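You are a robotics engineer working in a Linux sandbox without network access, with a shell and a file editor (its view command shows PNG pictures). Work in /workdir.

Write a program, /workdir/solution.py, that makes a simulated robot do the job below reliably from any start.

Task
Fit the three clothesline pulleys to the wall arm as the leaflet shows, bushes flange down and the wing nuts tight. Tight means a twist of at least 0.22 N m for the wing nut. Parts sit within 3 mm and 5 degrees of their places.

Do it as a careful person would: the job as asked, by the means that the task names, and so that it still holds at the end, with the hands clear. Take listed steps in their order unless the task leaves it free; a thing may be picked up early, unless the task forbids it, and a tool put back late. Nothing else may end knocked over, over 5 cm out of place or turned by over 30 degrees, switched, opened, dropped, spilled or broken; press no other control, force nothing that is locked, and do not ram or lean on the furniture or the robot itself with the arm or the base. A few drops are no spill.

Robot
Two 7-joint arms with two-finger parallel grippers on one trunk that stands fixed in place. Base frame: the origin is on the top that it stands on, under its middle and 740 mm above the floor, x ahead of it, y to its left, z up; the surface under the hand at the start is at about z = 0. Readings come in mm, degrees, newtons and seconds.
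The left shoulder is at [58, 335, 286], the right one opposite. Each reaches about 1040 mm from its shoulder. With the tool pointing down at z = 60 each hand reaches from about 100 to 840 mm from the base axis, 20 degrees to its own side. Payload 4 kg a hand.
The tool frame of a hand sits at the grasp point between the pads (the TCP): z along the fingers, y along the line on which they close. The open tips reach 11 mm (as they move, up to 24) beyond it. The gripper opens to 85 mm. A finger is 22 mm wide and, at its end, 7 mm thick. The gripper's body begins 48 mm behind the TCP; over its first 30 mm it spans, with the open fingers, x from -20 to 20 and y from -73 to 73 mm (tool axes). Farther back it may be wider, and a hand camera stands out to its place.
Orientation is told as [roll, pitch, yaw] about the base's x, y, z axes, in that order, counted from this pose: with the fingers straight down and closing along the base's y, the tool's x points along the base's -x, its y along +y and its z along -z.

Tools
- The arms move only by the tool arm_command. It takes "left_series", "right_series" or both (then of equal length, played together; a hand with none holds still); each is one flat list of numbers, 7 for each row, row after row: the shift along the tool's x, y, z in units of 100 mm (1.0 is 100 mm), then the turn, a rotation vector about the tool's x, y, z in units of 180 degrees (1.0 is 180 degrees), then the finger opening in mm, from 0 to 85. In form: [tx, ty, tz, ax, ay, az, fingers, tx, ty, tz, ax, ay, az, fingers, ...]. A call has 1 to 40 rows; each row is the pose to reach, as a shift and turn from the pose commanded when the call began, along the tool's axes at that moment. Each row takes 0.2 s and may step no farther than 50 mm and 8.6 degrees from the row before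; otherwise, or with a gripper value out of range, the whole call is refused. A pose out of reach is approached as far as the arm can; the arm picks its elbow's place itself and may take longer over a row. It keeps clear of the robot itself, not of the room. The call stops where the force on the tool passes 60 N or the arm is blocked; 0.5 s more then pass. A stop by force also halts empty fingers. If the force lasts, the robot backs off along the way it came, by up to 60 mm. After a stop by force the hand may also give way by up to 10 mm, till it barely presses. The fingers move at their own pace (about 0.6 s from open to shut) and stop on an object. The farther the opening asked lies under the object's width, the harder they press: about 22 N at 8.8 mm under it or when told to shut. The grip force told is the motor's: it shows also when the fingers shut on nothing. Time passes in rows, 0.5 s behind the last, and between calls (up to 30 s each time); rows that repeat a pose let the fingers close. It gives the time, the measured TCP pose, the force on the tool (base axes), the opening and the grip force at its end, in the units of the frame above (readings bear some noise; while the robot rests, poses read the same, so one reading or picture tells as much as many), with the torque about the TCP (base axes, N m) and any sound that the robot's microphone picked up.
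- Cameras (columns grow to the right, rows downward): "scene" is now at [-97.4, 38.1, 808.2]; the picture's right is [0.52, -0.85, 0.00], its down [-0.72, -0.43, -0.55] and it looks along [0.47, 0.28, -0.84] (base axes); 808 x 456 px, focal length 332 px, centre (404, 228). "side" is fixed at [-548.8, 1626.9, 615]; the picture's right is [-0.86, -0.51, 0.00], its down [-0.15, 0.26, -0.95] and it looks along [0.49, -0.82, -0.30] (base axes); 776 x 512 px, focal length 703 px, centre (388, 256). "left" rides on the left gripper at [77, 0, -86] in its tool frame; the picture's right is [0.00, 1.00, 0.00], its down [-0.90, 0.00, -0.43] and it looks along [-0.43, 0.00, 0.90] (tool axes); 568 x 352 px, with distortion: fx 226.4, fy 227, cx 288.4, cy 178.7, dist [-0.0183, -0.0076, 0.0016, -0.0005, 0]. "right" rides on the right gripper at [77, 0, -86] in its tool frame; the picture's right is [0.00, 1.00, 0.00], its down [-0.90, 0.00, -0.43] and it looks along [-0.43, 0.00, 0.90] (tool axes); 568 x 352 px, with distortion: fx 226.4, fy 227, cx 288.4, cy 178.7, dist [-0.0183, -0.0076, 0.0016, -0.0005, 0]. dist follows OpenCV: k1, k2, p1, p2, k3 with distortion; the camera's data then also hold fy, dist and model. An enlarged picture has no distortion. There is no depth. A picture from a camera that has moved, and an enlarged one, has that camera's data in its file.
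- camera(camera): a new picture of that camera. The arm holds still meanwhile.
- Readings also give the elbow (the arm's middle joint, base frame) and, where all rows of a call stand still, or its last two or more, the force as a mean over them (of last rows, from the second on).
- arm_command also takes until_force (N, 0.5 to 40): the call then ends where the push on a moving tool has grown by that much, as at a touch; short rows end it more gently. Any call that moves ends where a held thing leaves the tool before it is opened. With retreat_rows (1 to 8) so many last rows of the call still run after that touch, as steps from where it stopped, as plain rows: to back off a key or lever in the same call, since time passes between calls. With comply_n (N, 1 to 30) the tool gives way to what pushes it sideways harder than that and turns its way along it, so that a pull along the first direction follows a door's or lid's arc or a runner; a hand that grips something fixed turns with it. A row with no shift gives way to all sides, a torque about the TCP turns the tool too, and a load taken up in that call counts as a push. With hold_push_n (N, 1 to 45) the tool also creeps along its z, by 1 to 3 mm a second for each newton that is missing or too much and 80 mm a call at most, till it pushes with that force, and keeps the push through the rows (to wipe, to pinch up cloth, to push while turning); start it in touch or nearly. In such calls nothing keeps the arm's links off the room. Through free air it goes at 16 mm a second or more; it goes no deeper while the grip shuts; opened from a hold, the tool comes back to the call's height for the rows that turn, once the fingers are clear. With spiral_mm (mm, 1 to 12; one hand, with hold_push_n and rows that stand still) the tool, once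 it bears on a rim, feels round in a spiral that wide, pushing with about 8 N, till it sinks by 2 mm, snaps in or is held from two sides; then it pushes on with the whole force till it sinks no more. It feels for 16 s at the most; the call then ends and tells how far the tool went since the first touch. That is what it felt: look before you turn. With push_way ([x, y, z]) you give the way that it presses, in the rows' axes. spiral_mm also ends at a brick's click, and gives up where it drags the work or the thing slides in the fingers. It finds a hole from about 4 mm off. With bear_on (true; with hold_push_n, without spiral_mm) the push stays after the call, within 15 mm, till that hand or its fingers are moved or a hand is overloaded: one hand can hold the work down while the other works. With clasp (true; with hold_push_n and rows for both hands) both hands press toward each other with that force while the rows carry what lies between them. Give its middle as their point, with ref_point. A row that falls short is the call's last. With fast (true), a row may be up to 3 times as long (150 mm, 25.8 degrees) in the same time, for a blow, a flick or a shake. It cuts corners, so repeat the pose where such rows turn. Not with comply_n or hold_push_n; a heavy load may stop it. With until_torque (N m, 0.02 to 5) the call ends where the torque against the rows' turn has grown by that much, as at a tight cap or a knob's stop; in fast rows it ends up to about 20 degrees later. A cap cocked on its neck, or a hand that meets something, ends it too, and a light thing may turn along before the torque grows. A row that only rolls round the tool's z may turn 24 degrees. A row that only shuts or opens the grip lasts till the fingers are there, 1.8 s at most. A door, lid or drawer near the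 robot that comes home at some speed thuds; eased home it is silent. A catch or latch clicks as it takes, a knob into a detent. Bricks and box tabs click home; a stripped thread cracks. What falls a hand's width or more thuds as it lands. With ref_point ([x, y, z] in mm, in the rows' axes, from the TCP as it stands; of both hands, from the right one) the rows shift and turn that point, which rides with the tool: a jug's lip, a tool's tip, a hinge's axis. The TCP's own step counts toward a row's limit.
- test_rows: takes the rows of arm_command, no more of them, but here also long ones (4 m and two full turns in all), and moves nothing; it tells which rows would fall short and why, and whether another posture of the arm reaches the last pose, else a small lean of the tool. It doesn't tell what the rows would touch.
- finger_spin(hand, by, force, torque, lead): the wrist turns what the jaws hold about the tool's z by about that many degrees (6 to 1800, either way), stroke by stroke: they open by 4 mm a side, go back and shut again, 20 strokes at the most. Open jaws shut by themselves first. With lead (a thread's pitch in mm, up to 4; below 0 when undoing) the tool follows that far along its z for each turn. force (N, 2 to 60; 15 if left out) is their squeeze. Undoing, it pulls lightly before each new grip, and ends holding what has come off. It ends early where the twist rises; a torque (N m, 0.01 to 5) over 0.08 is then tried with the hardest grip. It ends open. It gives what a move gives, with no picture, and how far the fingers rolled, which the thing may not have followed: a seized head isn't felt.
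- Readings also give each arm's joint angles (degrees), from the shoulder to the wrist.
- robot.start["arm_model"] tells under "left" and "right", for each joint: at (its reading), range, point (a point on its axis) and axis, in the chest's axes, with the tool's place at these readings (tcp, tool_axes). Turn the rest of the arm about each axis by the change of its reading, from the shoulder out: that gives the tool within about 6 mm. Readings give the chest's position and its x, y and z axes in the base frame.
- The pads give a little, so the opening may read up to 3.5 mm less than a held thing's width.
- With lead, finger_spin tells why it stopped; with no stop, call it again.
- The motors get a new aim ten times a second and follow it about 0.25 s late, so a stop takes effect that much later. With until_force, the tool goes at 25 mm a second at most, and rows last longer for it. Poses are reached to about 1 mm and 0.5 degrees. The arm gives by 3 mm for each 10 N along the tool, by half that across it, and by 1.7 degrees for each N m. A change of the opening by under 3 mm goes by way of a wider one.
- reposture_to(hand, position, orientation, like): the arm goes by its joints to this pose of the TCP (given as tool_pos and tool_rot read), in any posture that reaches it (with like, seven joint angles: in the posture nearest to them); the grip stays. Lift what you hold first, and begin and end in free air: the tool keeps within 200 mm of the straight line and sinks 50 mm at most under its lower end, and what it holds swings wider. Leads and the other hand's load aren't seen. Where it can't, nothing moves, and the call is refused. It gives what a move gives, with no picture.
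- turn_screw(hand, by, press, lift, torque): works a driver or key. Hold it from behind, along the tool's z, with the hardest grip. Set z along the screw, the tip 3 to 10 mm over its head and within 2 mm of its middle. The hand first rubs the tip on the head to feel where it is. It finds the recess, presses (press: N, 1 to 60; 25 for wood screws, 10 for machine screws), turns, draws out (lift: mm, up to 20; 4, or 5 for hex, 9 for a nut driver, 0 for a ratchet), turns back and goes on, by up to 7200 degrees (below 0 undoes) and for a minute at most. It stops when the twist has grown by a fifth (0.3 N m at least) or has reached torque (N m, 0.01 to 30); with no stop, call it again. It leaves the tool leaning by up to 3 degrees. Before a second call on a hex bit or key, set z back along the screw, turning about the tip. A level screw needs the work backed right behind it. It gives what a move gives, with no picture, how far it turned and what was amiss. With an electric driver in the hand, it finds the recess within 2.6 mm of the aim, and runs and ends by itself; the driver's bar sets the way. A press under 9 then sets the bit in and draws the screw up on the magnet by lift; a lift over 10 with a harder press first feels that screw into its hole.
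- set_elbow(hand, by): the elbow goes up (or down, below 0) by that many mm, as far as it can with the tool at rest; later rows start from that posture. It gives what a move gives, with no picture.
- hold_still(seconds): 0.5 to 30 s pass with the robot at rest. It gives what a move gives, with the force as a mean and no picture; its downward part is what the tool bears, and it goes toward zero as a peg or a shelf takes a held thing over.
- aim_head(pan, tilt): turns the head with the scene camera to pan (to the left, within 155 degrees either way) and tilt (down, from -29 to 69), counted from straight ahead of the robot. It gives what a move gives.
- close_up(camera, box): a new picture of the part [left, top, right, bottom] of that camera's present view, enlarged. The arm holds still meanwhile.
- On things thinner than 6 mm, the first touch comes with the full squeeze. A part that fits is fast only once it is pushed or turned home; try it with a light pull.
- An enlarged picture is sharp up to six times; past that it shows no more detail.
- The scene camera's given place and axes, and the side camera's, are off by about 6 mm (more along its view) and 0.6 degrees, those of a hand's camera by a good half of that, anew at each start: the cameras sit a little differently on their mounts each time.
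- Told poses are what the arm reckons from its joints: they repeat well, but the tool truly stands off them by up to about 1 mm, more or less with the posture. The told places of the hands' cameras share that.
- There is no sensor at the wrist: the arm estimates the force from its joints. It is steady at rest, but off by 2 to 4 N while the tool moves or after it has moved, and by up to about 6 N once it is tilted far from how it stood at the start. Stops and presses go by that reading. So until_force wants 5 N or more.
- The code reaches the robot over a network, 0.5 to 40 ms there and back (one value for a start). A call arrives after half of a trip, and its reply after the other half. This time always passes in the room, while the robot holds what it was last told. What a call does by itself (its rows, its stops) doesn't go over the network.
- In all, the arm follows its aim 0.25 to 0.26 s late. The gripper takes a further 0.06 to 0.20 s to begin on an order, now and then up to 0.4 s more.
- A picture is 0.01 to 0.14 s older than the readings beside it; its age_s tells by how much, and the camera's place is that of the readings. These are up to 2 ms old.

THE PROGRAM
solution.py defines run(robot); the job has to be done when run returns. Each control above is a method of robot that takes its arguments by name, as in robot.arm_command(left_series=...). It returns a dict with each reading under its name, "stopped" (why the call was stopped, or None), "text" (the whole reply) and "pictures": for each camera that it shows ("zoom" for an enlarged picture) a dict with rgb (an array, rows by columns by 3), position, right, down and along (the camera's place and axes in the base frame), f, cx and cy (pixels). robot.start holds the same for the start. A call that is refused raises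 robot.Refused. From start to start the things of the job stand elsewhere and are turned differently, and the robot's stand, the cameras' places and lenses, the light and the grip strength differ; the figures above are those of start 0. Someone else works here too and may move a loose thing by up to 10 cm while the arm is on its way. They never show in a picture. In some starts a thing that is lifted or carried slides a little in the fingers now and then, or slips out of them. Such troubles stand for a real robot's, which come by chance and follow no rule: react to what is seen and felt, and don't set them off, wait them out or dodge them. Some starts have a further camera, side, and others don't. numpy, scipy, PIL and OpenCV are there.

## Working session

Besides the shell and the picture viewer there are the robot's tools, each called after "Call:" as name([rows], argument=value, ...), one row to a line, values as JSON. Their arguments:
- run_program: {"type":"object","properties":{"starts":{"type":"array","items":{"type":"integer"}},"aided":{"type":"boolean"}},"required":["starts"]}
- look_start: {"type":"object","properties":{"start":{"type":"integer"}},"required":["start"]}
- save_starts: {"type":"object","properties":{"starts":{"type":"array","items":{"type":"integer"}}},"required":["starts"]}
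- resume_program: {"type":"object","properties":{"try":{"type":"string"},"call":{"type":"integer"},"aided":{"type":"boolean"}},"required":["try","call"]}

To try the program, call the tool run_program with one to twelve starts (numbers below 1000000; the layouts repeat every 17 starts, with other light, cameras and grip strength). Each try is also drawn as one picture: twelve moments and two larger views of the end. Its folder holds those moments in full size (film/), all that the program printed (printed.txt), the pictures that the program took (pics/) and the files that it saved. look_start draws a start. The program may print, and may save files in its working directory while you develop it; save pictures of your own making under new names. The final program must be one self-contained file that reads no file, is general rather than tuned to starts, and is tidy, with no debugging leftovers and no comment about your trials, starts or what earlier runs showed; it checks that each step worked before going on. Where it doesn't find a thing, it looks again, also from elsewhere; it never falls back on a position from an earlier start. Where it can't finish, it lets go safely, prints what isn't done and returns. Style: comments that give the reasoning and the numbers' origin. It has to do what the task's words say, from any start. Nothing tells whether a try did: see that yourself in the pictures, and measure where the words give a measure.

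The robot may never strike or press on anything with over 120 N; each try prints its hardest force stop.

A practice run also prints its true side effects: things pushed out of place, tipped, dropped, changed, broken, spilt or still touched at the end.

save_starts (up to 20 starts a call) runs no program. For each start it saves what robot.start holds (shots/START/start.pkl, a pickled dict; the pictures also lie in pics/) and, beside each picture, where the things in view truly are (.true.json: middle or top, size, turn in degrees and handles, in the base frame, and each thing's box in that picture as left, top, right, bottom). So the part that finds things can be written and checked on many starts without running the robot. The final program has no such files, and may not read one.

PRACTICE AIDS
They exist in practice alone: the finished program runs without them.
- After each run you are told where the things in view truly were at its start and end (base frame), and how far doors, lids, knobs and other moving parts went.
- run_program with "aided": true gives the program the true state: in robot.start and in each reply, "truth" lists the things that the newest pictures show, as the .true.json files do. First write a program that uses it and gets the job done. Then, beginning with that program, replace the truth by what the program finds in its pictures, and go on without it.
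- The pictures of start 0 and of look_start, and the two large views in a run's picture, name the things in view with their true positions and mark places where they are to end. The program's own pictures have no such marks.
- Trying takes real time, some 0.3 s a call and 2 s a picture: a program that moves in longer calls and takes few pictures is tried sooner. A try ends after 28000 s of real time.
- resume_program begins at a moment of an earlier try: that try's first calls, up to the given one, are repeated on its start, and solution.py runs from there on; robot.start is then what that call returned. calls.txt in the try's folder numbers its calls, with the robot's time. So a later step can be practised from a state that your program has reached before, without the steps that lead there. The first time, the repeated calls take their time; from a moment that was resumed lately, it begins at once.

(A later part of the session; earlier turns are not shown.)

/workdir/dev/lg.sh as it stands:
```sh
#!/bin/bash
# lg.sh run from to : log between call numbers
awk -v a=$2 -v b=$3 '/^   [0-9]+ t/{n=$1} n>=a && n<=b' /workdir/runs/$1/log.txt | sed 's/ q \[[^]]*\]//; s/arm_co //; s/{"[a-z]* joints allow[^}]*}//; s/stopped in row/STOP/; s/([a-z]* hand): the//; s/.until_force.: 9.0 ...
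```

Call:
run_program(starts=[19,20,21,22,24,25,27,28,30,31,32,33], aided=true)

```text
start 19: the program ran to its end; ended at 1193 s after 704 calls; force stops 0; side effects: none; picture: runs/019_start19/film.png
truly, at the start (base frame, mm): wall arm middle [304.0, 167.0, 40.0], turned -89.0 degrees; flanged bush middle [430.0, 160.0, 12.0], turned 42.0 degrees; pulley sheave middle [314.0, 416.0, 9.0], turned 18.0 degrees; line guard middle [121.0, 99.0, 18.0], turned -26.0 degrees; flanged bush middle [183.0, 79.0, 12.0], turned -165.0 degrees; pulley sheave middle [156.0, 234.0, 9.0], turned -90.0 degrees; line guard middle [355.0, -46.0, 18.0], turned 3.0 degrees; flanged bush middle [558.0, 401.0, 12.0], turned 33.0 degrees; pulley sheave middle [186.0, 472.0, 9.0], turned -159.0 degrees; line guard middle [244.0, -133.0, 18.0], turned -107.0 degrees; wing nut middle [378.0, -254.0, 11.0], turned 152.0 degrees; wing nut middle [409.0, 104.0, 11.0], turned 141.0 degrees; wing nut middle [421.0, -12.0, 11.0], turned -22.0 degrees; leaflet middle [586.0, 149.0, 133.0], turned -87.0 degrees
truly, at the end (base frame, mm): wall arm middle [317.0, 166.0, 40.0], turned -86.0 degrees; flanged bush middle [326.0, 40.0, 28.0], turned -17.0 degrees; pulley sheave middle [326.0, 40.0, 28.0], turned -86.0 degrees; line guard middle [311.0, 250.0, 27.0], turned -87.0 degrees; flanged bush middle [319.0, 145.0, 28.0], turned -128.0 degrees; pulley sheave middle [311.0, 248.0, 28.0], turned -89.0 degrees; line guard middle [326.0, 40.0, 27.0], turned 94.0 degrees; flanged bush middle [311.0, 248.0, 28.0], turned -34.0 degrees; pulley sheave middle [319.0, 145.0, 28.0], turned 74.0 degrees; line guard middle [319.0, 145.0, 27.0], turned -86.0 degrees;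 wing nut middle [319.0, 144.0, 56.0], turned 70.0 degrees; wing nut middle [312.0, 249.0, 56.0], turned -169.0 degrees; wing nut middle [326.0, 39.0, 56.0], turned -27.0 degrees; leaflet middle [586.0, 149.0, 133.0], turned -87.0 degrees
[190 t319] Trying anew: the fingers did not close on the guard.
[704 t1193] All three pulleys are fitted and tight.
[704 t1193] end real 2144 cpu 141

start 20: the program ran to its end; ended at 1126 s after 664 calls; force stops 0; side effects: none; picture: runs/019_start20/film.png
truly, at the start (base frame, mm): wall arm middle [228.0, 127.0, 40.0], turned -5.0 degrees; flanged bush middle [466.0, 221.0, 12.0], turned 86.0 degrees; pulley sheave middle [251.0, 316.0, 9.0], turned -50.0 degrees; line guard middle [274.0, -337.0, 18.0], turned -145.0 degrees; flanged bush middle [405.0, 452.0, 12.0], turned -73.0 degrees; pulley sheave middle [338.0, 10.0, 9.0], turned 155.0 degrees; line guard middle [464.0, 93.0, 18.0], turned 82.0 degrees; flanged bush middle [323.0, 292.0, 12.0], turned 108.0 degrees; pulley sheave middle [382.0, 383.0, 9.0], turned 129.0 degrees; line guard middle [417.0, -107.0, 18.0], turned 81.0 degrees; wing nut middle [279.0, -176.0, 11.0], turned 19.0 degrees; wing nut middle [216.0, -89.0, 11.0], turned -39.0 degrees; wing nut middle [413.0, 4.0, 11.0], turned 128.0 degrees; leaflet middle [620.0, 108.0, 133.0], turned -90.0 degrees
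truly, at the end (base frame, mm): wall arm middle [225.0, 116.0, 40.0], turned -8.0 degrees; flanged bush middle [143.0, 127.0, 28.0], turned 88.0 degrees; pulley sheave middle [142.0, 127.0, 28.0], turned 13.0 degrees; line guard middle [351.0, 99.0, 27.0], turned -8.0 degrees; flanged bush middle [351.0, 99.0, 28.0], turned -178.0 degrees; pulley sheave middle [247.0, 114.0, 28.0], turned 167.0 degrees; line guard middle [248.0, 113.0, 27.0], turned -8.0 degrees; flanged bush middle [247.0, 114.0, 28.0], turned 41.0 degrees; pulley sheave middle [351.0, 99.0, 28.0], turned 37.0 degrees; line guard middle [142.0, 127.0, 27.0], turned 172.0 degrees; wing nut middle [351.0, 99.0, 56.0], turned 44.0 degrees; wing nut middle [247.0, 113.0, 56.0], turned -51.0 degrees; wing nut middle [143.0, 127.0, 56.0], turned 164.0 degrees
[14 t26] Trying anew: the wall arm is not seen well.
[205 t331] Trying anew: the fingers did not close on the guard.
[664 t1126] All three pulleys are fitted and tight.
[664 t1126] end real 2017 cpu 132

start 21: the program ran to its end; ended at 1183 s after 699 calls; force stops 0; side effects: none; picture: runs/019_start21/film.png
truly, at the start (base frame, mm): wall arm middle [330.0, 335.0, 40.0], turned 131.0 degrees; flanged bush middle [606.0, 276.0, 12.0], turned 176.0 degrees; pulley sheave middle [439.0, 519.0, 9.0], turned -153.0 degrees; line guard middle [30.0, 118.0, 18.0], turned 13.0 degrees; flanged bush middle [255.0, 87.0, 12.0], turned 173.0 degrees; pulley sheave middle [370.0, 136.0, 9.0], turned 42.0 degrees; line guard middle [139.0, 178.0, 18.0], turned 143.0 degrees; flanged bush middle [505.0, 319.0, 12.0], turned -49.0 degrees; pulley sheave middle [654.0, 219.0, 9.0], turned 46.0 degrees; line guard middle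 [507.0, 132.0, 18.0], turned 142.0 degrees; wing nut middle [-74.0, -143.0, 11.0], turned 10.0 degrees; wing nut middle [42.0, -210.0, 11.0], turned -5.0 degrees; wing nut middle [213.0, 124.0, 11.0], turned -12.0 degrees; leaflet middle [508.0, -84.0, 133.0], turned -135.0 degrees
truly, at the end (base frame, mm): wall arm middle [389.0, 325.0, 40.0], turned 129.0 degrees; flanged bush middle [375.0, 343.0, 28.0], turned 122.0 degrees; pulley sheave middle [376.0, 342.0, 28.0], turned -168.0 degrees; line guard middle [441.0, 261.0, 27.0], turned -52.0 degrees; flanged bush middle [441.0, 261.0, 28.0], turned 137.0 degrees; pulley sheave middle [441.0, 261.0, 28.0], turned 97.0 degrees; line guard middle [310.0, 424.0, 27.0], turned 128.0 degrees; flanged bush middle [309.0, 424.0, 28.0], turned 30.0 degrees; pulley sheave middle [310.0, 424.0, 28.0], turned -177.0 degrees; line guard middle [376.0, 342.0, 27.0], turned -52.0 degrees; wing nut middle [375.0, 343.0, 56.0], turned 143.0 degrees; wing nut middle [309.0, 425.0, 56.0], turned -94.0 degrees; wing nut middle [441.0, 261.0, 56.0], turned 50.0 degrees; leaflet middle [508.0, -84.0, 133.0], turned -135.0 degrees
[234 t394] Trying anew: the fingers did not close on the guard.
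[557 t949] Trying anew: no posture with a free way to it reaches the place.
[699 t1183] All three pulleys are fitted and tight.
[699 t1183] end real 2150 cpu 141

start 22: the program ran to its end; ended at 1348 s after 822 calls; force stops 0; side effects: none; picture: runs/019_start22/film.png
truly, at the start (base frame, mm): wall arm middle [186.0, 176.0, 40.0], turned 172.0 degrees; flanged bush middle [60.0, 435.0, 12.0], turned -14.0 degrees; pulley sheave middle [467.0, 531.0, 9.0], turned 135.0 degrees; line guard middle [196.0, 49.0, 18.0], turned 139.0 degrees; flanged bush middle [324.0, 391.0, 12.0], turned -12.0 degrees; pulley sheave middle [355.0, 295.0, 9.0], turned -174.0 degrees; line guard middle [446.0, -192.0, 18.0], turned -51.0 degrees; flanged bush middle [210.0, 464.0, 12.0], turned -72.0 degrees; pulley sheave middle [217.0, 331.0, 9.0], turned 23.0 degrees; line guard middle [114.0, -222.0, 18.0], turned -143.0 degrees; wing nut middle [306.0, -145.0, 11.0], turned 20.0 degrees; wing nut middle [394.0, 92.0, 11.0], turned 139.0 degrees; wing nut middle [202.0, -106.0, 11.0], turned -104.0 degrees; leaflet middle [552.0, 110.0, 133.0], turned -84.0 degrees
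truly, at the end (base frame, mm): wall arm middle [177.0, 136.0, 40.0], turned 171.0 degrees; flanged bush middle [51.0, 156.0, 28.0], turned 57.0 degrees; pulley sheave middle [258.0, 123.0, 28.0], turned 135.0 degrees; line guard middle [50.0, 156.0, 27.0], turned -10.0 degrees; flanged bush middle [258.0, 123.0, 28.0], turned -94.0 degrees; pulley sheave middle [50.0, 156.0, 28.0], turned -133.0 degrees; line guard middle [155.0, 139.0, 27.0], turned -9.0 degrees; flanged bush middle [155.0, 139.0, 28.0], turned -125.0 degrees; pulley sheave middle [155.0, 139.0, 28.0], turned -35.0 degrees; line guard middle [259.0, 123.0, 27.0], turned 170.0 degrees; wing nut middle [154.0, 140.0, 56.0], turned 39.0 degrees; wing nut middle [258.0, 123.0, 56.0], turned 114.0 degrees; wing nut middle [51.0, 156.0, 56.0], turned -137.0 degrees; leaflet middle [552.0, 110.0, 133.0], turned -84.0 degrees
[14 t24] Trying anew: the wall arm is not seen well.
[17 t30] Trying anew: the wall arm is not seen well.
[20 t44] Trying anew: the wall arm is not seen well.
[23 t50] Trying anew: the wall arm is not seen well.
[26 t56] Trying anew: the wall arm is not seen well.
[29 t62] Trying anew: the wall arm is not seen well.
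[32 t69] Trying anew: the wall arm is not seen well.
[35 t75] Trying anew: the wall arm is not seen well.
[38 t81] Trying anew: the wall arm is not seen well.
[279 t491] Trying anew: the fingers did not close on the guard.
[822 t1348] All three pulleys are fitted and tight.
[822 t1348] end real 2527 cpu 171

start 24: the program ran to its end; ended at 1144 s after 678 calls; force stops 0; side effects: none; picture: runs/019_start24/film.png
truly, at the start (base frame, mm): wall arm middle [335.0, 270.0, 40.0], turned -2.0 degrees; flanged bush middle [369.0, 454.0, 12.0], turned -99.0 degrees; pulley sheave middle [335.0, 674.0, 9.0], turned -77.0 degrees; line guard middle [252.0, 78.0, 18.0], turned 75.0 degrees; flanged bush middle [365.0, 543.0, 12.0], turned -63.0 degrees; pulley sheave middle [229.0, 651.0, 9.0], turned 51.0 degrees; line guard middle [271.0, -85.0, 18.0], turned 154.0 degrees; flanged bush middle [450.0, 459.0, 12.0], turned -156.0 degrees; pulley sheave middle [312.0, 362.0, 9.0], turned 5.0 degrees; line guard middle [446.0, 65.0, 18.0], turned 166.0 degrees; wing nut middle [367.0, 18.0, 11.0], turned 110.0 degrees; wing nut middle [110.0, 97.0, 11.0], turned -153.0 degrees; wing nut middle [510.0, -151.0, 11.0], turned -31.0 degrees; leaflet middle [619.0, 250.0, 133.0], turned -90.0 degrees
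truly, at the end (base frame, mm): wall arm middle [336.0, 278.0, 40.0], turned 1.0 degrees; flanged bush middle [254.0, 277.0, 28.0], turned -62.0 degrees; pulley sheave middle [359.0, 279.0, 28.0], turned -177.0 degrees; line guard middle [463.0, 280.0, 27.0], turned 1.0 degrees; flanged bush middle [359.0, 279.0, 28.0], turned -97.0 degrees; pulley sheave middle [464.0, 280.0, 28.0], turned -69.0 degrees; line guard middle [359.0, 278.0, 27.0], turned -179.0 degrees; flanged bush middle [464.0, 280.0, 28.0], turned -179.0 degrees; pulley sheave middle [254.0, 278.0, 28.0], turned -5.0 degrees; line guard middle [253.0, 277.0, 27.0], turned -179.0 degrees; wing nut middle [254.0, 277.0, 56.0], turned 123.0 degrees; wing nut middle [359.0, 279.0, 56.0], turned 134.0 degrees; wing nut middle [464.0, 280.0, 56.0], turned 7.0 degrees; leaflet middle [619.0, 250.0, 133.0], turned -90.0 degrees
[678 t1144] All three pulleys are fitted and tight.
[678 t1144] end real 2051 cpu 129

start 25: the program ran to its end; ended at 1189 s after 684 calls; force stops 0; side effects: none; picture: runs/019_start25/film.png
truly, at the start (base frame, mm): wall arm middle [327.0, 61.0, 40.0], turned -88.0 degrees; flanged bush middle [220.0, 238.0, 12.0], turned 60.0 degrees; pulley sheave middle [445.0, 491.0, 9.0], turned 95.0 degrees; line guard middle [447.0, 289.0, 18.0], turned -117.0 degrees; flanged bush middle [303.0, 569.0, 12.0], turned 138.0 degrees; pulley sheave middle [405.0, 390.0, 9.0], turned -115.0 degrees; line guard middle [446.0, 124.0, 18.0], turned 71.0 degrees; flanged bush middle [632.0, 473.0, 12.0], turned -159.0 degrees; pulley sheave middle [299.0, 362.0, 9.0], turned 116.0 degrees; line guard middle [226.0, -225.0, 18.0], turned -23.0 degrees;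 wing nut middle [437.0, -2.0, 11.0], turned 29.0 degrees; wing nut middle [219.0, -59.0, 11.0], turned -76.0 degrees; wing nut middle [240.0, -133.0, 11.0], turned 95.0 degrees; leaflet middle [619.0, 200.0, 133.0], turned -90.0 degrees
truly, at the end (base frame, mm): wall arm middle [325.0, 69.0, 40.0], turned -89.0 degrees; flanged bush middle [325.0, 46.0, 28.0], turned 26.0 degrees; pulley sheave middle [323.0, 151.0, 28.0], turned -32.0 degrees; line guard middle [325.0, 46.0, 27.0], turned -89.0 degrees; flanged bush middle [328.0, -59.0, 28.0], turned -51.0 degrees; pulley sheave middle [326.0, 46.0, 28.0], turned 98.0 degrees; line guard middle [323.0, 151.0, 27.0], turned 91.0 degrees; flanged bush middle [324.0, 151.0, 28.0], turned 157.0 degrees; pulley sheave middle [328.0, -59.0, 28.0], turned 125.0 degrees; line guard middle [329.0, -59.0, 27.0], turned -89.0 degrees; wing nut middle [328.0, -59.0, 56.0], turned -19.0 degrees; wing nut middle [326.0, 46.0, 56.0], turned -99.0 degrees; wing nut middle [323.0, 151.0, 56.0], turned 122.0 degrees; leaflet middle [619.0, 200.0, 133.0], turned -90.0 degrees
[199 t336] Trying anew: the fingers did not close on the guard.
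[255 t471] Trying anew: the fingers did not close on the guard.
[684 t1189] All three pulleys are fitted and tight.
[684 t1189] end real 2187 cpu 169

start 27: the program ran to its end; ended at 1377 s after 769 calls; force stops 0; side effects: none; picture: runs/019_start27/film.png
truly, at the start (base frame, mm): wall arm middle [325.0, 285.0, 40.0], turned 178.0 degrees; flanged bush middle [202.0, 389.0, 12.0], turned -173.0 degrees; pulley sheave middle [321.0, 118.0, 9.0], turned 34.0 degrees; line guard middle [273.0, -40.0, 18.0], turned -173.0 degrees; flanged bush middle [446.0, 538.0, 12.0], turned -174.0 degrees; pulley sheave middle [233.0, 487.0, 9.0], turned -176.0 degrees; line guard middle [432.0, -192.0, 18.0], turned 148.0 degrees; flanged bush middle [102.0, 466.0, 12.0], turned 31.0 degrees; pulley sheave middle [132.0, 556.0, 9.0], turned -104.0 degrees; line guard middle [444.0, -53.0, 18.0], turned -11.0 degrees; wing nut middle [308.0, -189.0, 11.0], turned 155.0 degrees; wing nut middle [407.0, 54.0, 11.0], turned 148.0 degrees; wing nut middle [204.0, -240.0, 11.0], turned 47.0 degrees; leaflet middle [605.0, 301.0, 133.0], turned -89.0 degrees
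truly, at the end (base frame, mm): wall arm middle [319.0, 249.0, 40.0], turned 179.0 degrees; flanged bush middle [192.0, 252.0, 28.0], turned -178.0 degrees; pulley sheave middle [193.0, 252.0, 28.0], turned 120.0 degrees; line guard middle [297.0, 250.0, 27.0], turned 179.0 degrees; flanged bush middle [402.0, 247.0, 28.0], turned 147.0 degrees; pulley sheave middle [297.0, 249.0, 28.0], turned 154.0 degrees; line guard middle [192.0, 252.0, 27.0], turned 179.0 degrees; flanged bush middle [297.0, 250.0, 28.0], turned 49.0 degrees; pulley sheave middle [402.0, 247.0, 28.0], turned -135.0 degrees; line guard middle [402.0, 247.0, 27.0], turned -2.0 degrees; wing nut middle [192.0, 252.0, 56.0], turned 116.0 degrees; wing nut middle [297.0, 249.0, 56.0], turned 147.0 degrees; wing nut middle [402.0, 247.0, 56.0], turned 11.0 degrees; leaflet middle [605.0, 301.0, 133.0], turned -89.0 degrees
[106 t186] Trying anew: the fingers did not close on the bush.
[244 t416] Trying anew: the fingers did not close on the guard.
[577 t1025] Trying anew: the wing nut has left the left hand.
[591 t1057] Trying anew: the wing nut has left the left hand.
[603 t1084] Trying anew: no posture with a free way to it reaches the place.
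[610 t1096] Trying anew: the left arm did not get there: stopped in row 1 (left hand): the held thing left the tool; the commanded pose is now the measured one.
[769 t1377] All three pulleys are fitted and tight.
[769 t1377] end real 2493 cpu 186

start 28: the program ran to its end; ended at 1255 s after 751 calls; force stops 0; side effects: none; picture: runs/019_start28/film.png
truly, at the start (base frame, mm): wall arm middle [375.0, 105.0, 40.0], turned 102.0 degrees; flanged bush middle [582.0, 406.0, 12.0], turned 179.0 degrees; pulley sheave middle [115.0, 205.0, 9.0], turned 128.0 degrees; line guard middle [180.0, 122.0, 18.0], turned -120.0 degrees; flanged bush middle [154.0, 504.0, 12.0], turned 112.0 degrees; pulley sheave middle [323.0, 458.0, 9.0], turned -130.0 degrees; line guard middle [207.0, -30.0, 18.0], turned 164.0 degrees; flanged bush middle [258.0, 300.0, 12.0], turned -65.0 degrees; pulley sheave middle [420.0, 379.0, 9.0], turned 110.0 degrees; line guard middle [151.0, -130.0, 18.0], turned 1.0 degrees; wing nut middle [208.0, 242.0, 11.0], turned 38.0 degrees; wing nut middle [132.0, -33.0, 11.0], turned 33.0 degrees; wing nut middle [384.0, -134.0, 11.0], turned -166.0 degrees; leaflet middle [591.0, 77.0, 133.0], turned -93.0 degrees
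truly, at the end (base frame, mm): wall arm middle [381.0, 107.0, 40.0], turned 100.0 degrees; flanged bush middle [358.0, 232.0, 28.0], turned 170.0 degrees; pulley sheave middle [395.0, 26.0, 28.0], turned 10.0 degrees; line guard middle [358.0, 233.0, 27.0], turned -80.0 degrees; flanged bush middle [377.0, 129.0, 28.0], turned 113.0 degrees; pulley sheave middle [376.0, 129.0, 28.0], turned -166.0 degrees; line guard middle [376.0, 129.0, 27.0], turned 100.0 degrees; flanged bush middle [395.0, 26.0, 28.0], turned -105.0 degrees; pulley sheave middle [358.0, 232.0, 28.0], turned 101.0 degrees; line guard middle [395.0, 25.0, 27.0], turned 100.0 degrees; wing nut middle [395.0, 26.0, 56.0], turned 59.0 degrees; wing nut middle [358.0, 233.0, 56.0], turned 55.0 degrees; wing nut middle [377.0, 129.0, 56.0], turned 160.0 degrees; leaflet middle [591.0, 77.0, 133.0], turned -93.0 degrees
[109 t181] Trying anew: the fingers met something above the sheave.
[198 t332] Trying anew: the fingers did not close on the guard.
[210 t357] Trying anew: the fingers did not close on the guard.
[572 t983] Trying anew: no posture with a free way to it reaches the place.
[751 t1255] All three pulleys are fitted and tight.
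[751 t1255] end real 2337 cpu 155

start 30: the program ran to its end; ended at 1253 s after 720 calls; force stops 0; side effects: none; picture: runs/019_start30/film.png
truly, at the start (base frame, mm): wall arm middle [283.0, 130.0, 40.0], turned -89.0 degrees; flanged bush middle [92.0, 229.0, 12.0], turned -122.0 degrees; pulley sheave middle [152.0, 306.0, 9.0], turned 92.0 degrees; line guard middle [403.0, 68.0, 18.0], turned 87.0 degrees; flanged bush middle [54.0, 460.0, 12.0], turned 89.0 degrees; pulley sheave middle [105.0, 61.0, 9.0], turned -52.0 degrees; line guard middle [452.0, -179.0, 18.0], turned -116.0 degrees; flanged bush middle [401.0, 498.0, 12.0], turned -147.0 degrees; pulley sheave middle [414.0, 308.0, 9.0], turned -105.0 degrees; line guard middle [46.0, -101.0, 18.0], turned -18.0 degrees; wing nut middle [587.0, -221.0, 11.0], turned -16.0 degrees; wing nut middle [386.0, -86.0, 11.0], turned 145.0 degrees; wing nut middle [334.0, -238.0, 11.0], turned 144.0 degrees; leaflet middle [569.0, 100.0, 133.0], turned -90.0 degrees
truly, at the end (base frame, mm): wall arm middle [281.0, 147.0, 40.0], turned -89.0 degrees; pulley sheave middle [279.0, 231.0, 28.0], turned 157.0 degrees; line guard middle [281.0, 125.0, 27.0], turned 90.0 degrees; flanged bush middle [282.0, 19.0, 28.0], turned 57.0 degrees; pulley sheave middle [282.0, 19.0, 28.0], turned -159.0 degrees; line guard middle [279.0, 230.0, 27.0], turned -89.0 degrees; flanged bush middle [281.0, 124.0, 28.0], turned 85.0 degrees; pulley sheave middle [281.0, 124.0, 28.0], turned 131.0 degrees; line guard middle [282.0, 19.0, 27.0], turned -89.0 degrees; wing nut middle [280.0, 230.0, 56.0], turned 82.0 degrees; wing nut middle [283.0, 20.0, 56.0], turned 140.0 degrees;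 wing nut middle [281.0, 125.0, 56.0], turned 151.0 degrees; leaflet middle [569.0, 100.0, 133.0], turned -90.0 degrees
[570 t980] Trying anew: the wing nut has left the left hand.
[720 t1253] All three pulleys are fitted and tight.
[720 t1253] end real 2209 cpu 165

start 31: the program ran to its end; ended at 1187 s after 682 calls; force stops 0; side effects: none; picture: runs/019_start31/film.png
truly, at the start (base frame, mm): wall arm middle [173.0, 121.0, 40.0], turned -88.0 degrees; flanged bush middle [412.0, 305.0, 12.0], turned -175.0 degrees; pulley sheave middle [365.0, 95.0, 9.0], turned -180.0 degrees; line guard middle [144.0, -234.0, 18.0], turned 47.0 degrees; flanged bush middle [280.0, 468.0, 12.0], turned -59.0 degrees; pulley sheave middle [222.0, 385.0, 9.0], turned 76.0 degrees; line guard middle [438.0, 6.0, 18.0], turned 5.0 degrees; flanged bush middle [287.0, 268.0, 12.0], turned 176.0 degrees; pulley sheave middle [332.0, 404.0, 9.0], turned 1.0 degrees; line guard middle [372.0, 171.0, 18.0], turned 1.0 degrees; wing nut middle [552.0, -165.0, 11.0], turned 62.0 degrees; wing nut middle [72.0, -85.0, 11.0], turned 154.0 degrees; wing nut middle [326.0, -54.0, 11.0], turned -166.0 degrees; leaflet middle [569.0, 150.0, 133.0], turned -90.0 degrees
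truly, at the end (base frame, mm): wall arm middle [183.0, 129.0, 40.0], turned -86.0 degrees; flanged bush middle [178.0, 211.0, 28.0], turned -166.0 degrees; pulley sheave middle [193.0, 1.0, 28.0], turned 122.0 degrees; line guard middle [193.0, 2.0, 27.0], turned 94.0 degrees; flanged bush middle [185.0, 106.0, 28.0], turned 142.0 degrees; pulley sheave middle [178.0, 210.0, 28.0], turned 54.0 degrees; line guard middle [185.0, 106.0, 27.0], turned -86.0 degrees; flanged bush middle [192.0, 1.0, 28.0], turned -150.0 degrees; pulley sheave middle [185.0, 105.0, 28.0], turned -55.0 degrees; line guard middle [178.0, 210.0, 27.0], turned 94.0 degrees; wing nut middle [178.0, 211.0, 56.0], turned -70.0 degrees; wing nut middle [193.0, 2.0, 56.0], turned -175.0 degrees; wing nut middle [185.0, 106.0, 56.0], turned 150.0 degrees
[682 t1187] All three pulleys are fitted and tight.
[682 t1187] end real 2108 cpu 140

start 32: the program ran to its end; ended at 1386 s after 799 calls; force stops 0; side effects: none; picture: runs/019_start32/film.png
truly, at the start (base frame, mm): wall arm middle [179.0, 195.0, 40.0], turned -169.0 degrees; flanged bush middle [450.0, 222.0, 12.0], turned 34.0 degrees; pulley sheave middle [394.0, 355.0, 9.0], turned 2.0 degrees; line guard middle [227.0, -10.0, 18.0], turned 127.0 degrees; flanged bush middle [152.0, 321.0, 12.0], turned -159.0 degrees; pulley sheave middle [487.0, 394.0, 9.0], turned 49.0 degrees; line guard middle [246.0, -131.0, 18.0], turned -155.0 degrees; flanged bush middle [401.0, 67.0, 12.0], turned 50.0 degrees; pulley sheave middle [405.0, 558.0, 9.0], turned -111.0 degrees; line guard middle [544.0, -212.0, 18.0], turned 15.0 degrees; wing nut middle [366.0, -288.0, 11.0], turned -130.0 degrees; wing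 nut middle [386.0, -47.0, 11.0], turned -17.0 degrees; wing nut middle [250.0, -304.0, 11.0], turned -158.0 degrees; leaflet middle [607.0, 93.0, 133.0], turned -90.0 degrees
truly, at the end (base frame, mm): wall arm middle [173.0, 195.0, 40.0], turned -169.0 degrees; flanged bush middle [151.0, 191.0, 28.0], turned 66.0 degrees; pulley sheave middle [49.0, 172.0, 28.0], turned -8.0 degrees; line guard middle [254.0, 211.0, 27.0], turned -170.0 degrees; flanged bush middle [48.0, 171.0, 28.0], turned -155.0 degrees; pulley sheave middle [151.0, 192.0, 28.0], turned 103.0 degrees; line guard middle [152.0, 191.0, 27.0], turned -170.0 degrees; flanged bush middle [255.0, 211.0, 28.0], turned 10.0 degrees; pulley sheave middle [254.0, 211.0, 28.0], turned -134.0 degrees; line guard middle [47.0, 171.0, 27.0], turned -169.0 degrees; wing nut middle [48.0, 171.0, 56.0], turned -48.0 degrees; wing nut middle [151.0, 191.0, 56.0], turned -74.0 degrees; wing nut middle [254.0, 211.0, 56.0], turned -93.0 degrees
[293 t495] Trying anew: the wing nut has left the right hand.
[307 t575] Trying anew: the fingers did not close on the wing nut.
[322 t607] Trying anew: the fingers did not close on the wing nut.
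[799 t1386] All three pulleys are fitted and tight.
[799 t1386] end real 2536 cpu 216

start 33: the program ran to its end; ended at 1232 s after 722 calls; force stops 0; side effects: none; picture: runs/019_start33/film.png
truly, at the start (base frame, mm): wall arm middle [337.0, 263.0, 40.0], turned -178.0 degrees; flanged bush middle [430.0, 546.0, 12.0], turned -52.0 degrees; pulley sheave middle [285.0, 567.0, 9.0], turned -135.0 degrees; line guard middle [107.0, 157.0, 18.0], turned 60.0 degrees; flanged bush middle [167.0, 652.0, 12.0], turned 45.0 degrees; pulley sheave middle [435.0, 423.0, 9.0], turned -161.0 degrees; line guard middle [408.0, 75.0, 18.0], turned -100.0 degrees; flanged bush middle [364.0, 466.0, 12.0], turned 115.0 degrees; pulley sheave middle [228.0, 434.0, 9.0], turned 36.0 degrees; line guard middle [310.0, -132.0, 18.0], turned 128.0 degrees; wing nut middle [212.0, -36.0, 11.0], turned 35.0 degrees; wing nut middle [118.0, 248.0, 11.0], turned 28.0 degrees; wing nut middle [278.0, 66.0, 11.0], turned 46.0 degrees; leaflet middle [622.0, 241.0, 133.0], turned -90.0 degrees
truly, at the end (base frame, mm): wall arm middle [336.0, 264.0, 40.0], turned -179.0 degrees; flanged bush middle [209.0, 262.0, 28.0], turned 145.0 degrees; pulley sheave middle [315.0, 264.0, 28.0], turned -90.0 degrees; line guard middle [209.0, 262.0, 27.0], turned -179.0 degrees; flanged bush middle [314.0, 264.0, 28.0], turned -7.0 degrees; pulley sheave middle [419.0, 266.0, 28.0], turned -161.0 degrees; line guard middle [419.0, 266.0, 27.0], turned -179.0 degrees; flanged bush middle [419.0, 266.0, 28.0], turned 51.0 degrees; pulley sheave middle [209.0, 262.0, 28.0], turned -16.0 degrees; line guard middle [314.0, 264.0, 27.0], turned -179.0 degrees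; wing nut middle [419.0, 266.0, 56.0], turned 77.0 degrees; wing nut middle [209.0, 262.0, 56.0], turned 78.0 degrees; wing nut middle [314.0, 264.0, 56.0], turned -18.0 degrees
[74 t120] Trying anew: the fingers did not close on the bush.
[168 t276] Trying anew: no posture with a free way to it reaches the place.
[260 t432] Trying anew: no posture with a free way to it reaches the place.
[275 t457] Trying anew: the fingers did not close on the guard.
[722 t1232] All three pulleys are fitted and tight.
[722 t1232] end real 2131 cpu 147
```

```bash
cd /workdir; F="clue\|SCAN\|TRAVEL\|travel ->"; dev/lg.sh 019_start19 183 203 200 | grep -v "$F"; echo; dev/lg.sh 019_start20 198 218 200 | grep -v "$F"; echo;  dev/lg.sh 019_start27 100 120 200 | grep -v "$F"
```

```text
 183 t304 l 1 [304.9,143.1,115.9] [0.5,-16.9,89.4] F [-0.6,0.1,0.5] T -0.05 op 77.6 
MAKE_ROOM right stance(left [358. -50. 24. 180. 0. 2.] q[ 52. 36. -0. 95. 0. 49. -54.] cost 0.0)
 184 t306 repost r 0 [460.1,-330.1,379.9] [-0.1,0.2,179.9] F [-1.2,0.5,0.6] T 0.07 op 62.0 
 make_room -> (arr(7,),arr(7,)) 0.0s
 185 t311 repost l 0 [357.4,-49.6,109.7] [-0.1,-0.3,-178.1] F [1.0,0.5,1.3] T 0.03 op 77.6 
 locate line guard 0.78 [356. -45.5 -0.1 0.1 -0.1 3.2] moved [-1.7 4.1 -0.1] true [355.0,-46.0] z0.0 yaw 3.0 tilt 0 0.8s
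 identify -> guard[356. -46. 0. 3.] tilt 0 0.8s
 189 t317 l 19 {f} [356.5,-45.3,24.2] [-0.1,-0.3,-176.8] F [1.1,-0.3,0.8] T 0.22 op 77.6 
 190 t319 l 1 [356.3,-45.5,24.1] [-0.1,-0.3,-176.8] F [1.0,0.1,1.3] T 0.16 op 0.0 
LOSE guard[356. -46. 0. 3.] tilt 0
PRINT Trying anew: the fingers did not close on the guard.
 191 t320 l 1 [356.4,-45.5,24.2] [-0.1,-0.3,-176.8] F [1.5,0.4,1.6] T 0.1 op 77.6 
 192 t322 l 8 [355.7,-45.2,109.9] [0.0,-0.2,-176.8] F [0.6,0.5,0.4] T 0.04 op 77.6 
STEP at call 192 real 521 cpu 48 [2,2,2] [array([0.6,0.6,7.8]),array([-4.8,-0.2,2.8])] loose 5
SEARCH guard
 193 t329 repost l 0 [432.7,-114.2,379.8] [-0.1,0.0,-110.2] F [1.2,0.7,0.6] T 0.01 op 77.6 
 locate line guard 0.72 [394. -7.9 -0.4 -0. 0.1 0.9] moved [ 7.2 -4.6 -0.4] true [394.0,-8.0] z0.0 yaw 1.0 tilt 0 0.8s
 identify -> guard[394. -8. 0. 1.] tilt 0 0.8s
PAIRING guard
 pairing -> (guard[ 246. -138. 0. 73.] tilt 0,1,(left,load(w63 lean 0),0.00,None),(left,load(w63 lean 0),0.00,None)) 0.6s
PICK (left,load(w63 lean 0),0.00,None) guard[ 246. -138. 0. 73.] tilt 0
 197 t335 repost l 0 [245.0,-137.4,109.6] [0.0,0.1,-106.7] F [0.6,-1.3,1.6] T 0.06 op 77.6 
 locate line guard 0.81 [ 245.9 -132.5 -0.3 -0. 0.1 73.3] moved [ 0.4 5.4 -0.3] true [244.0,-133.0] z0.0 yaw -107.0 tilt 0 0.8s
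 identify -> guard[ 246. -132. 0. 83.] tilt 0 0.8s
 201 t346 repost l 0 [245.9,-132.2,109.7] [-0.3,0.0,83.1] F [0.1,-0.5,1.1] T 0.03 op 77.6 
 locate line guard 0.81 [ 246. -132.3 -0.3 -0. -0.1 73.2] moved [ 0.1 0.1 -0.3] true [244.0,-133.0] z0.0 yaw -107.0 tilt 0 0.8s
 identify -> guard[ 246. -132. 0. 67.] tilt 0 0.8s

 locate line guard 0.83 [144.9 133.7 8.9 -0.1 -0.1 -4.8] moved [-0.2 -0.4 0.3] true [145.0,134.0] z9.0 yaw 175.0 tilt 0 2.5s
 inspect_stud -> True 2.6s
STEP at call 199 real 528 cpu 47 [3,2,2] [array([-1.1,-4.3,-7.6]),array([ 1.2,0. ,-0.5])] loose 5
SEARCH guard
PAIRING guard
 pairing -> (guard[466. 98. 0. 83.] tilt 0,1,(right,load(w63 lean 0),0.00,None),(right,load(w63 lean 0),0.00,None)) 0.0s
PICK (right,load(w63 lean 0),0.00,None) guard[466. 98. 0. 83.] tilt 0
 200 t323 repost r 0 [466.3,98.1,110.1] [-0.3,0.0,-97.3] F [0.9,-0.7,0.2] T 0.0 op 77.3 
 locate line guard 0.84 [462.8 93.5 -0.4 0. 0.2 82.6] moved [-2.9 -5. -0.4] true [464.0,93.0] z0.0 yaw 82.0 tilt 0 0.8s
 identify -> guard[463. 94. 0. 71.] tilt 0 0.8s
 204 t330 r 20 {f} [462.7,93.6,24.0] [-0.3,0.0,-108.9] F [-1.2,-0.8,-0.1] T -0.11 op 77.3 
 205 t331 r 1 [462.8,93.7,24.5] [-0.3,0.0,-109.3] F [-0.9,-0.9,0.1] T 0.05 op 66.9 
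LOSE guard[463. 94. 0. 71.] tilt 0
PRINT Trying anew: the fingers did not close on the guard.
 206 t332 r 1 [462.7,93.7,24.4] [-0.3,0.0,-109.3] F [-1.0,-0.9,0.0] T 0.07 op 77.6 
 207 t334 r 8 [462.8,93.4,109.8] [-0.2,0.1,-109.3] F [-0.6,-1.0,-2.4] T 0.05 op 77.6 
STEP at call 207 real 546 cpu 48 [3,2,2] [array([-1.1,-4.3,-7.6]),array([ 1.2,0. ,-0.5])] loose 4
SEARCH guard
 208 t340 repost r 0 [490.2,-330.2,380.3] [-0.1,-0.1,-179.9] F [0.9,0.0,-0.9] T -0.04 op 77.6 
 locate line guard 0.76 [462.5 95.8 0.2 -0.2 -0.1 82.4] moved [ 4.3 -15.3 0.2] true [464.0,93.0] z0.0 yaw 82.0 tilt 0 0.7s
 identify -> guard[462. 96. 0. 82.] tilt 0 0.8s
PAIRING guard
 pairing -> (guard[ 278. -323. 0. 41.] tilt 0,2,(left,load(w63 lean 0),7.00,None),(left,load(w63 lean 0),7.00,None)) 0.0s
PICK (left,load(w63 lean 0),7.00,None) guard[ 278. -323. 0. 41.] tilt 0
 212 t343 l 1 [163.5,716.6,219.6] [-0.1,0.0,-105.0] F [-2.1,-0.6,1.1] T -0.03 op 76.7 
MAKE_ROOM right stance(left [ 278. -323. 24. -180. -0. -139.] q[72. 64. 0. 35. -0. 81. 68.] cost 0.0)
 213 t344 repost r 0 [460.5,-330.4,380.2] [-0.1,-0.1,-179.9] F [0.3,-1.9,0.4] T 0.07 op 77.6 
 make_room -> (arr(7,),arr(7,),arr(7,)) 0.1s
 214 t348 repost l 0 [487.1,419.2,297.3] [-0.1,-0.1,157.8] F [-0.8,-0.4,1.1] T -0.09 op 76.7 
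 215 t351 repost l 0 [340.1,-22.6,380.2] [0.0,0.1,60.5] F [0.5,0.0,-0.4] T 0.03 op 76.7 
 216 t354 repost l 0 [277.7,-323.7,108.8] [0.3,0.0,40.3] F [-0.6,-0.2,0.5] T 0.14 op 76.7 
 locate line guard 0.77 [ 273.2 -337.1 -0.1 -0.1 0. 34.6] moved [ -4.8 -13.8 -0.1] true [274.0,-337.0] z0.0 yaw -145.0 tilt 0 0.8s
 identify -> guard[ 273. -337. 0. 35.] tilt 0 0.8s

 locate flanged bush 0.80 [197.8 288.3 16.6 -0.1 0. 178.2] moved [0.6 0.7 0.6] true [198.0,289.0] z16.0 yaw -178.0 tilt 0 0.1s
 inspect_stud -> True 0.1s
STEP at call 100 real 324 cpu 34 [1,0,1] [array([-0.9,1.8,-2.5]),array([ 0.4,-2.5,-0.5])] loose 10
SEARCH bush
PAIRING bush
 pairing -> (bush[106. 464. 0. -5.] tilt 0,1,(left,load(w15 lean 25),32.00,None),(left,load(w15 lean 25),32.00,None)) 0.8s
PICK (left,load(w15 lean 25),32.00,None) bush[106. 464. 0. -5.] tilt 0
 101 t180 repost l 0 [106.3,466.3,120.1] [0.1,-24.9,-109.8] F [0.5,-0.3,-1.3] T 0.05 op 29.3 
 locate flanged bush 0.85 [101. 468.1 0.2 0.1 -0.1 2. ] moved [-4.8 4.5 0.2] true [102.0,466.0] z0.0 yaw 31.0 tilt 0 0.1s
 identify -> bush[101. 468. 0. 50.] tilt 0 0.1s
 105 t185 l 20 {f} [102.3,470.5,31.8] [0.1,-25.0,-114.7] F [0.7,-1.0,-0.4] T -0.04 op 29.3 
 106 t186 l 1 [102.3,470.5,31.6] [0.1,-24.9,-114.7] F [0.6,-0.8,-1.0] T -0.05 op 0.0 
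LOSE bush[101. 468. 0. 50.] tilt 0
PRINT Trying anew: the fingers did not close on the bush.
 107 t188 l 1 [102.3,470.5,31.6] [0.1,-24.9,-114.7] F [0.5,-0.8,-1.1] T -0.06 op 28.8 
 108 t190 l 8 [102.6,470.4,120.6] [0.1,-24.8,-114.7] F [0.7,-1.2,-2.1] T -0.13 op 28.8 
STEP at call 108 real 338 cpu 35 [1,0,1] [array([-0.9,1.8,-2.5]),array([ 0.4,-2.5,-0.5])] loose 9
SEARCH bush
 109 t197 repost r 0 [317.8,38.2,379.8] [-0.3,0.0,174.9] F [1.0,1.2,-1.0] T -0.02 op 29.3 
 110 t198 repost r 0 [170.4,85.4,379.7] [0.2,-0.2,-165.2] F [0.5,-1.2,-1.2] T -0.04 op 29.3 
 locate flanged bush 0.89 [155.8 492.5 0.1 -0. 0. 1.9] moved [-3.3 8.5 0.1] true [156.0,489.0] z0.0 yaw 27.0 tilt 0 0.1s
 identify -> bush[ 156. 493. 0. -128.] tilt 0 0.1s
PAIRING bush
 pairing -> (bush[ 156. 493. 0. -128.] tilt 0,1,(left,load(w15 lean 17),18.56,None),(left,load(w15 lean 17),18.56,None)) 0.8s
PICK (left,load(w15 lean 17),18.56,None) bush[ 156. 493. 0. -128.] tilt 0
 114 t202 repost l 0 [156.9,493.1,120.1] [-0.3,-17.1,-157.8] F [-0.1,-1.5,-1.6] T -0.07 op 28.8 
 locate flanged bush 0.86 [155.3 490.9 0. -0.1 -0. -0. ] moved [-0.5 -1.7 0. ] true [156.0,489.0] z0.0 yaw 27.0 tilt 0 0.1s
 identify -> bush[155. 491. 0. -84.] tilt 0 0.1s
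 118 t208 l 19 {f} [156.0,491.2,31.1] [-0.2,-17.2,-158.7] F [1.8,-1.1,-0.8] T -0.05 op 28.8 
 119 t208 l 1 [156.0,491.2,31.2] [-0.2,-17.2,-158.7] F [1.6,-0.9,-0.9] T -0.06 op 14.7 
 120 t211 l 8 [156.5,490.8,127.7] [-0.2,-17.1,-158.7] F [0.9,1.2,-3.7] T -0.02 op 14.7 
MOUNT left 1
```

```bash
cd /workdir; dev/lg.sh 019_start22 0 44 200 | head -90
```

```text
STEP at call 0 real 0 cpu 1 [0,0,0] [array([0.,0.,0.]),array([0.,0.,0.])] loose 0
FIND_ROOM
 1 t1 l 2 [426.1,172.4,372.3] [-0.1,-0.1,0.0] F [0.2,-0.1,-0.2] T -0.1 op 85.2 
 2 t2 r 1 [414.0,-200.9,372.2] [0.1,-0.1,-0.1] F [1.0,-2.1,-1.6] T -0.13 op 85.2 
 3 t3 aim_head {'pan': -34.4,'tilt': 64.2}
 5 t6 aim_head {'pan': 65.6,'tilt': 64.2}
 7 t7 aim_head {'pan': 15.6,'tilt': 64.2}
 find_table -> (0.5032635,[280. 160. 0. 0. 0. 0.]) 0.2s
 find_leaflet -> (0.8589176,[460. 104. 0. 0. 0. 5.62]) 0.7s
 find_deck -> (0.838112,[196. 173.5 0. 0. 0. -8.5]) 2.6s
STEP at call 8 real 19 cpu 4 [0,0,0] [array([0.,0.,0.]),array([0.,0.,0.])] loose 0
MEASURE_LEAFLET
TRAVEL 231 stances 
 9 t16 repost l 0 [449.5,148.2,379.7] [0.0,0.2,35.0] F [0.7,-0.4,0.7] T -0.08 op 85.2 
 travel -> stance(left [ 450. 148. 380. -180. 0. -145.] q[ 25. 16. 0. 74. -0. 90. 120.] cost 127.7) 0.0s
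 find_leaflet -> (0.81859636,[461.5 98. 0. 0. 0. 5.62]) 0.1s
STEP at call 11 real 34 cpu 7 [0,0,0] [array([0.,0.,0.]),array([0.,0.,0.])] loose 0
MEASURE_WALL_ARM
TRAVEL 327 stances 
 12 t23 repost l 0 [313.4,212.1,380.1] [0.1,0.2,94.9] F [1.7,-0.2,0.5] T -0.04 op 85.2 
 travel -> stance(left [314. 212. 380. 180. 0. -85.] q[25. -5. 0. 98. -0. 87. 60.] cost 111.4) 0.0s
 find_deck -> (0.3082511,[341.14 137.35 0. 0. 0. -22. ]) 0.2s
 locate wall arm 0.08 [316.8 139.2 -0. -0. 0. -21.2] moved [-3.3 -6.3 -0. ] true [186.0,176.0] z0.0 yaw 172.0 tilt 0 0.1s
 locate wall arm 0.15 [318.2 144.8 0.1 0. 0. 158.7] moved [-6.8 0.7 0.1] true [186.0,176.0] z0.0 yaw 172.0 tilt 0 0.1s
PRINT Trying anew: the wall arm is not seen well.
STEP at call 14 real 46 cpu 10 [0,0,0] [array([0.,0.,0.]),array([0.,0.,0.])] loose 0
MEASURE_WALL_ARM
TRAVEL 328 stances 
 15 t29 repost l 0 [239.5,115.3,380.0] [0.2,-0.1,70.2] F [0.3,-0.2,-1.1] T 0.02 op 85.2 
 travel -> stance(left [ 240. 116. 380. -180. 0. -110.] q[50. -5. -0. 98. -0. 87. 60.] cost 107.9) 0.0s
 find_deck -> (0.37479624,[336.24 137.21 0. 0. 0. -21.5 ]) 0.2s
 locate wall arm 0.02 [261. 163.3 0. 0. -0. -20.4] moved [-54.2 18.3 0. ] true [186.0,176.0] z0.0 yaw 172.0 tilt 0 0.1s
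 locate wall arm 0.05 [286. 152.9 0. -0. 0. 160.1] moved [-34.2 8.7 0. ] true [186.0,176.0] z0.0 yaw 172.0 tilt 0 0.1s
PRINT Trying anew: the wall arm is not seen well.
STEP at call 17 real 66 cpu 13 [0,0,0] [array([0.,0.,0.]),array([0.,0.,0.])] loose 0
MEASURE_WALL_ARM
TRAVEL 328 stances 
 18 t43 repost l 0 [239.5,115.0,220.2] [-0.1,-0.1,-110.2] F [1.3,0.4,-0.7] T 0.03 op 85.2 
 travel -> stance(left [240. 116. 220. 180. 0. 70.] q[ 50. 3. 0. 121. -0. 56. -120.] cost 108.9) 0.0s
 find_deck -> (0.19462375,[263.66 149.62 0. 0. 0. 11.5 ]) 0.3s
 locate wall arm 0.14 [277.8 144.6 -0. -0. -0. 11.2] moved [36.2 -0.6 -0. ] true [186.0,176.0] z0.0 yaw 172.0 tilt 0 0.1s
 locate wall arm 0.12 [ 208.3 121.6 0. -0. -0. -169.1] moved [-38.3 -24.3 0. ] true [186.0,176.0] z0.0 yaw 172.0 tilt 0 0.1s
PRINT Trying anew: the wall arm is not seen well.
STEP at call 20 real 86 cpu 16 [0,0,0] [array([0.,0.,0.]),array([0.,0.,0.])] loose 0
MEASURE_WALL_ARM
TRAVEL 326 stances 
 21 t49 repost l 0 [239.7,115.2,380.4] [0.0,-0.1,-110.2] F [0.2,-0.7,-0.6] T -0.1 op 85.2 
 travel -> stance(left [240. 116. 380. 180. 0. 70.] q[ 50. -5. -0. 98. -0. 87. -120.] cost 92.4) 0.0s
 find_deck -> (0.32219595,[358.74 125.21 0. 0. 0. -23. ]) 0.2s
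 locate wall arm 0.13 [307.8 134.1 -0. -0. -0. -23.7] moved [-30.3 -0.2 -0. ] true [186.0,176.0] z0.0 yaw 172.0 tilt 0 0.1s
 locate wall arm 0.04 [312.6 131.2 -0. -0. 0. 156. ] moved [-29.8 -0.4 -0. ] true [186.0,176.0] z0.0 yaw 172.0 tilt 0 0.1s
PRINT Trying anew: the wall arm is not seen well.
STEP at call 23 real 111 cpu 20 [0,0,0] [array([0.,0.,0.]),array([0.,0.,0.])] loose 0
MEASURE_WALL_ARM
TRAVEL 328 stances 
 24 t55 repost l 0 [314.2,211.7,379.9] [-0.2,0.0,-85.0] F [0.2,-0.8,-0.5] T -0.01 op 85.2 
 travel -> stance(left [314. 212. 380. 180. 0. 95.] q[ 25. -5. 0. 98. -0. 87. -120.] cost 106.3) 0.0s
 find_deck -> (0.35242623,[365.43 282.77 0. 0. 0. -15.5 ]) 0.2s
 locate wall arm 0.06 [342.1 291. -0. 0. 0. -16.8] moved [-1.8 1.7 -0. ] true [186.0,176.0] z0.0 yaw 172.0 tilt 0 0.1s
 locate wall arm 0.29 [346.6 288. 0. -0. -0. 165.6] moved [-2.1 0.2 0. ] true [186.0,176.0] z0.0 yaw 172.0 tilt 0 0.1s
PRINT Trying anew: the wall arm is not seen well.
STEP at call 26 real 125 cpu 22 [0,0,0] [array([0.,0.,0.]),array([0.,0.,0.])] loose 0
MEASURE_WALL_ARM
TRAVEL 328 stances 
 27 t61 repost l 0 [450.1,147.8,380.0] [-0.3,0.2,-85.1] F [0.7,-0.6,-0.8] T -0.08 op 85.2 
 travel -> stance(left [450. 148. 380. 180. 0. 95.] q[ 25. 16. 0. 74. -0. 90. -120.] cost 106.7) 0.0s
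 find_deck -> (0.2869091,[366.24 123.71 0. 0. 0. -23.5 ]) 0.2s
 locate wall arm 0.07 [327.7 156. 0. -0. -0. -24. ] moved [-18. 23.2 0. ] true [186.0,176.0] z0.0 yaw 172.0 tilt 0 0.1s
 locate wall arm 0.25 [329. 142.5 0. 0. -0. 157.6] moved [-21.4 11.4 0. ] true [186.0,176.0] z0.0 yaw 172.0 tilt 0 0.1s
PRINT Trying anew: the wall arm is not seen well.
STEP at call 29 real 147 cpu 26 [0,0,0] [array([0.,0.,0.]),array([0.,0.,0.])] loose 0
MEASURE_WALL_ARM
TRAVEL 328 stances 
 30 t68 repost l 0 [313.2,211.2,220.2] [0.0,0.0,-85.1] F [0.5,-1.0,0.1] T 0.03 op 85.2 
 travel -> stance(left [314. 212. 220. 180. 0. 95.] q[ 25. 3. -0. 121. 0. 56. -120.] cost 109.8) 0.0s
 find_deck -> (0.24843182,[345.78 136.12 0. 0. 0. -20. ]) 0.3s
 locate wall arm 0.03 [295.3 139.4 -0. 0. 0. -18.4] moved [-29.2 -3.8 -0. ] true [186.0,176.0] z0.0 yaw 172.0 tilt 0 0.1s
 locate wall arm 0.04 [317.3 135.9 -0. -0. -0. 161.8] moved [-12.3 -6.9 -0. ] true [186.0,176.0] z0.0 yaw 172.0 tilt 0 0.1s
PRINT Trying anew: the wall arm is not seen well.
STEP at call 32 real 162 cpu 29 [0,0,0] [array([0.,0.,0.]),array([0.,0.,0.])] loose 0
MEASURE_WALL_ARM
TRAVEL 328 stances 
 33 t74 repost l 0 [239.8,115.5,220.0] [0.0,0.1,-110.0] F [-0.1,-0.7,-0.9] T -0.1 op 85.2 
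 travel -> stance(left [240. 116. 220. 180. 0. 70.] q[ 50. 3. 0. 121. -0. 56. -120.] cost 125.1) 0.0s
 find_deck -> (0.22863545,[355.74 125.21 0. 0. 0. -22. ]) 0.3s
 locate wall arm 0.08 [301.9 135.9 -0. -0. 0. -21.9] moved [-33. 2.3 -0. ] true [186.0,176.0] z0.0 yaw 172.0 tilt 0 0.1s
 locate wall arm 0.04 [300.4 134.2 -0. -0. 0. 157.9] moved [-39.1 2.5 -0. ] true [186.0,176.0] z0.0 yaw 172.0 tilt 0 0.1s
PRINT Trying anew: the wall arm is not seen well.
STEP at call 35 real 175 cpu 32 [0,0,0] [array([0.,0.,0.]),array([0.,0.,0.])] loose 0
MEASURE_WALL_ARM
```

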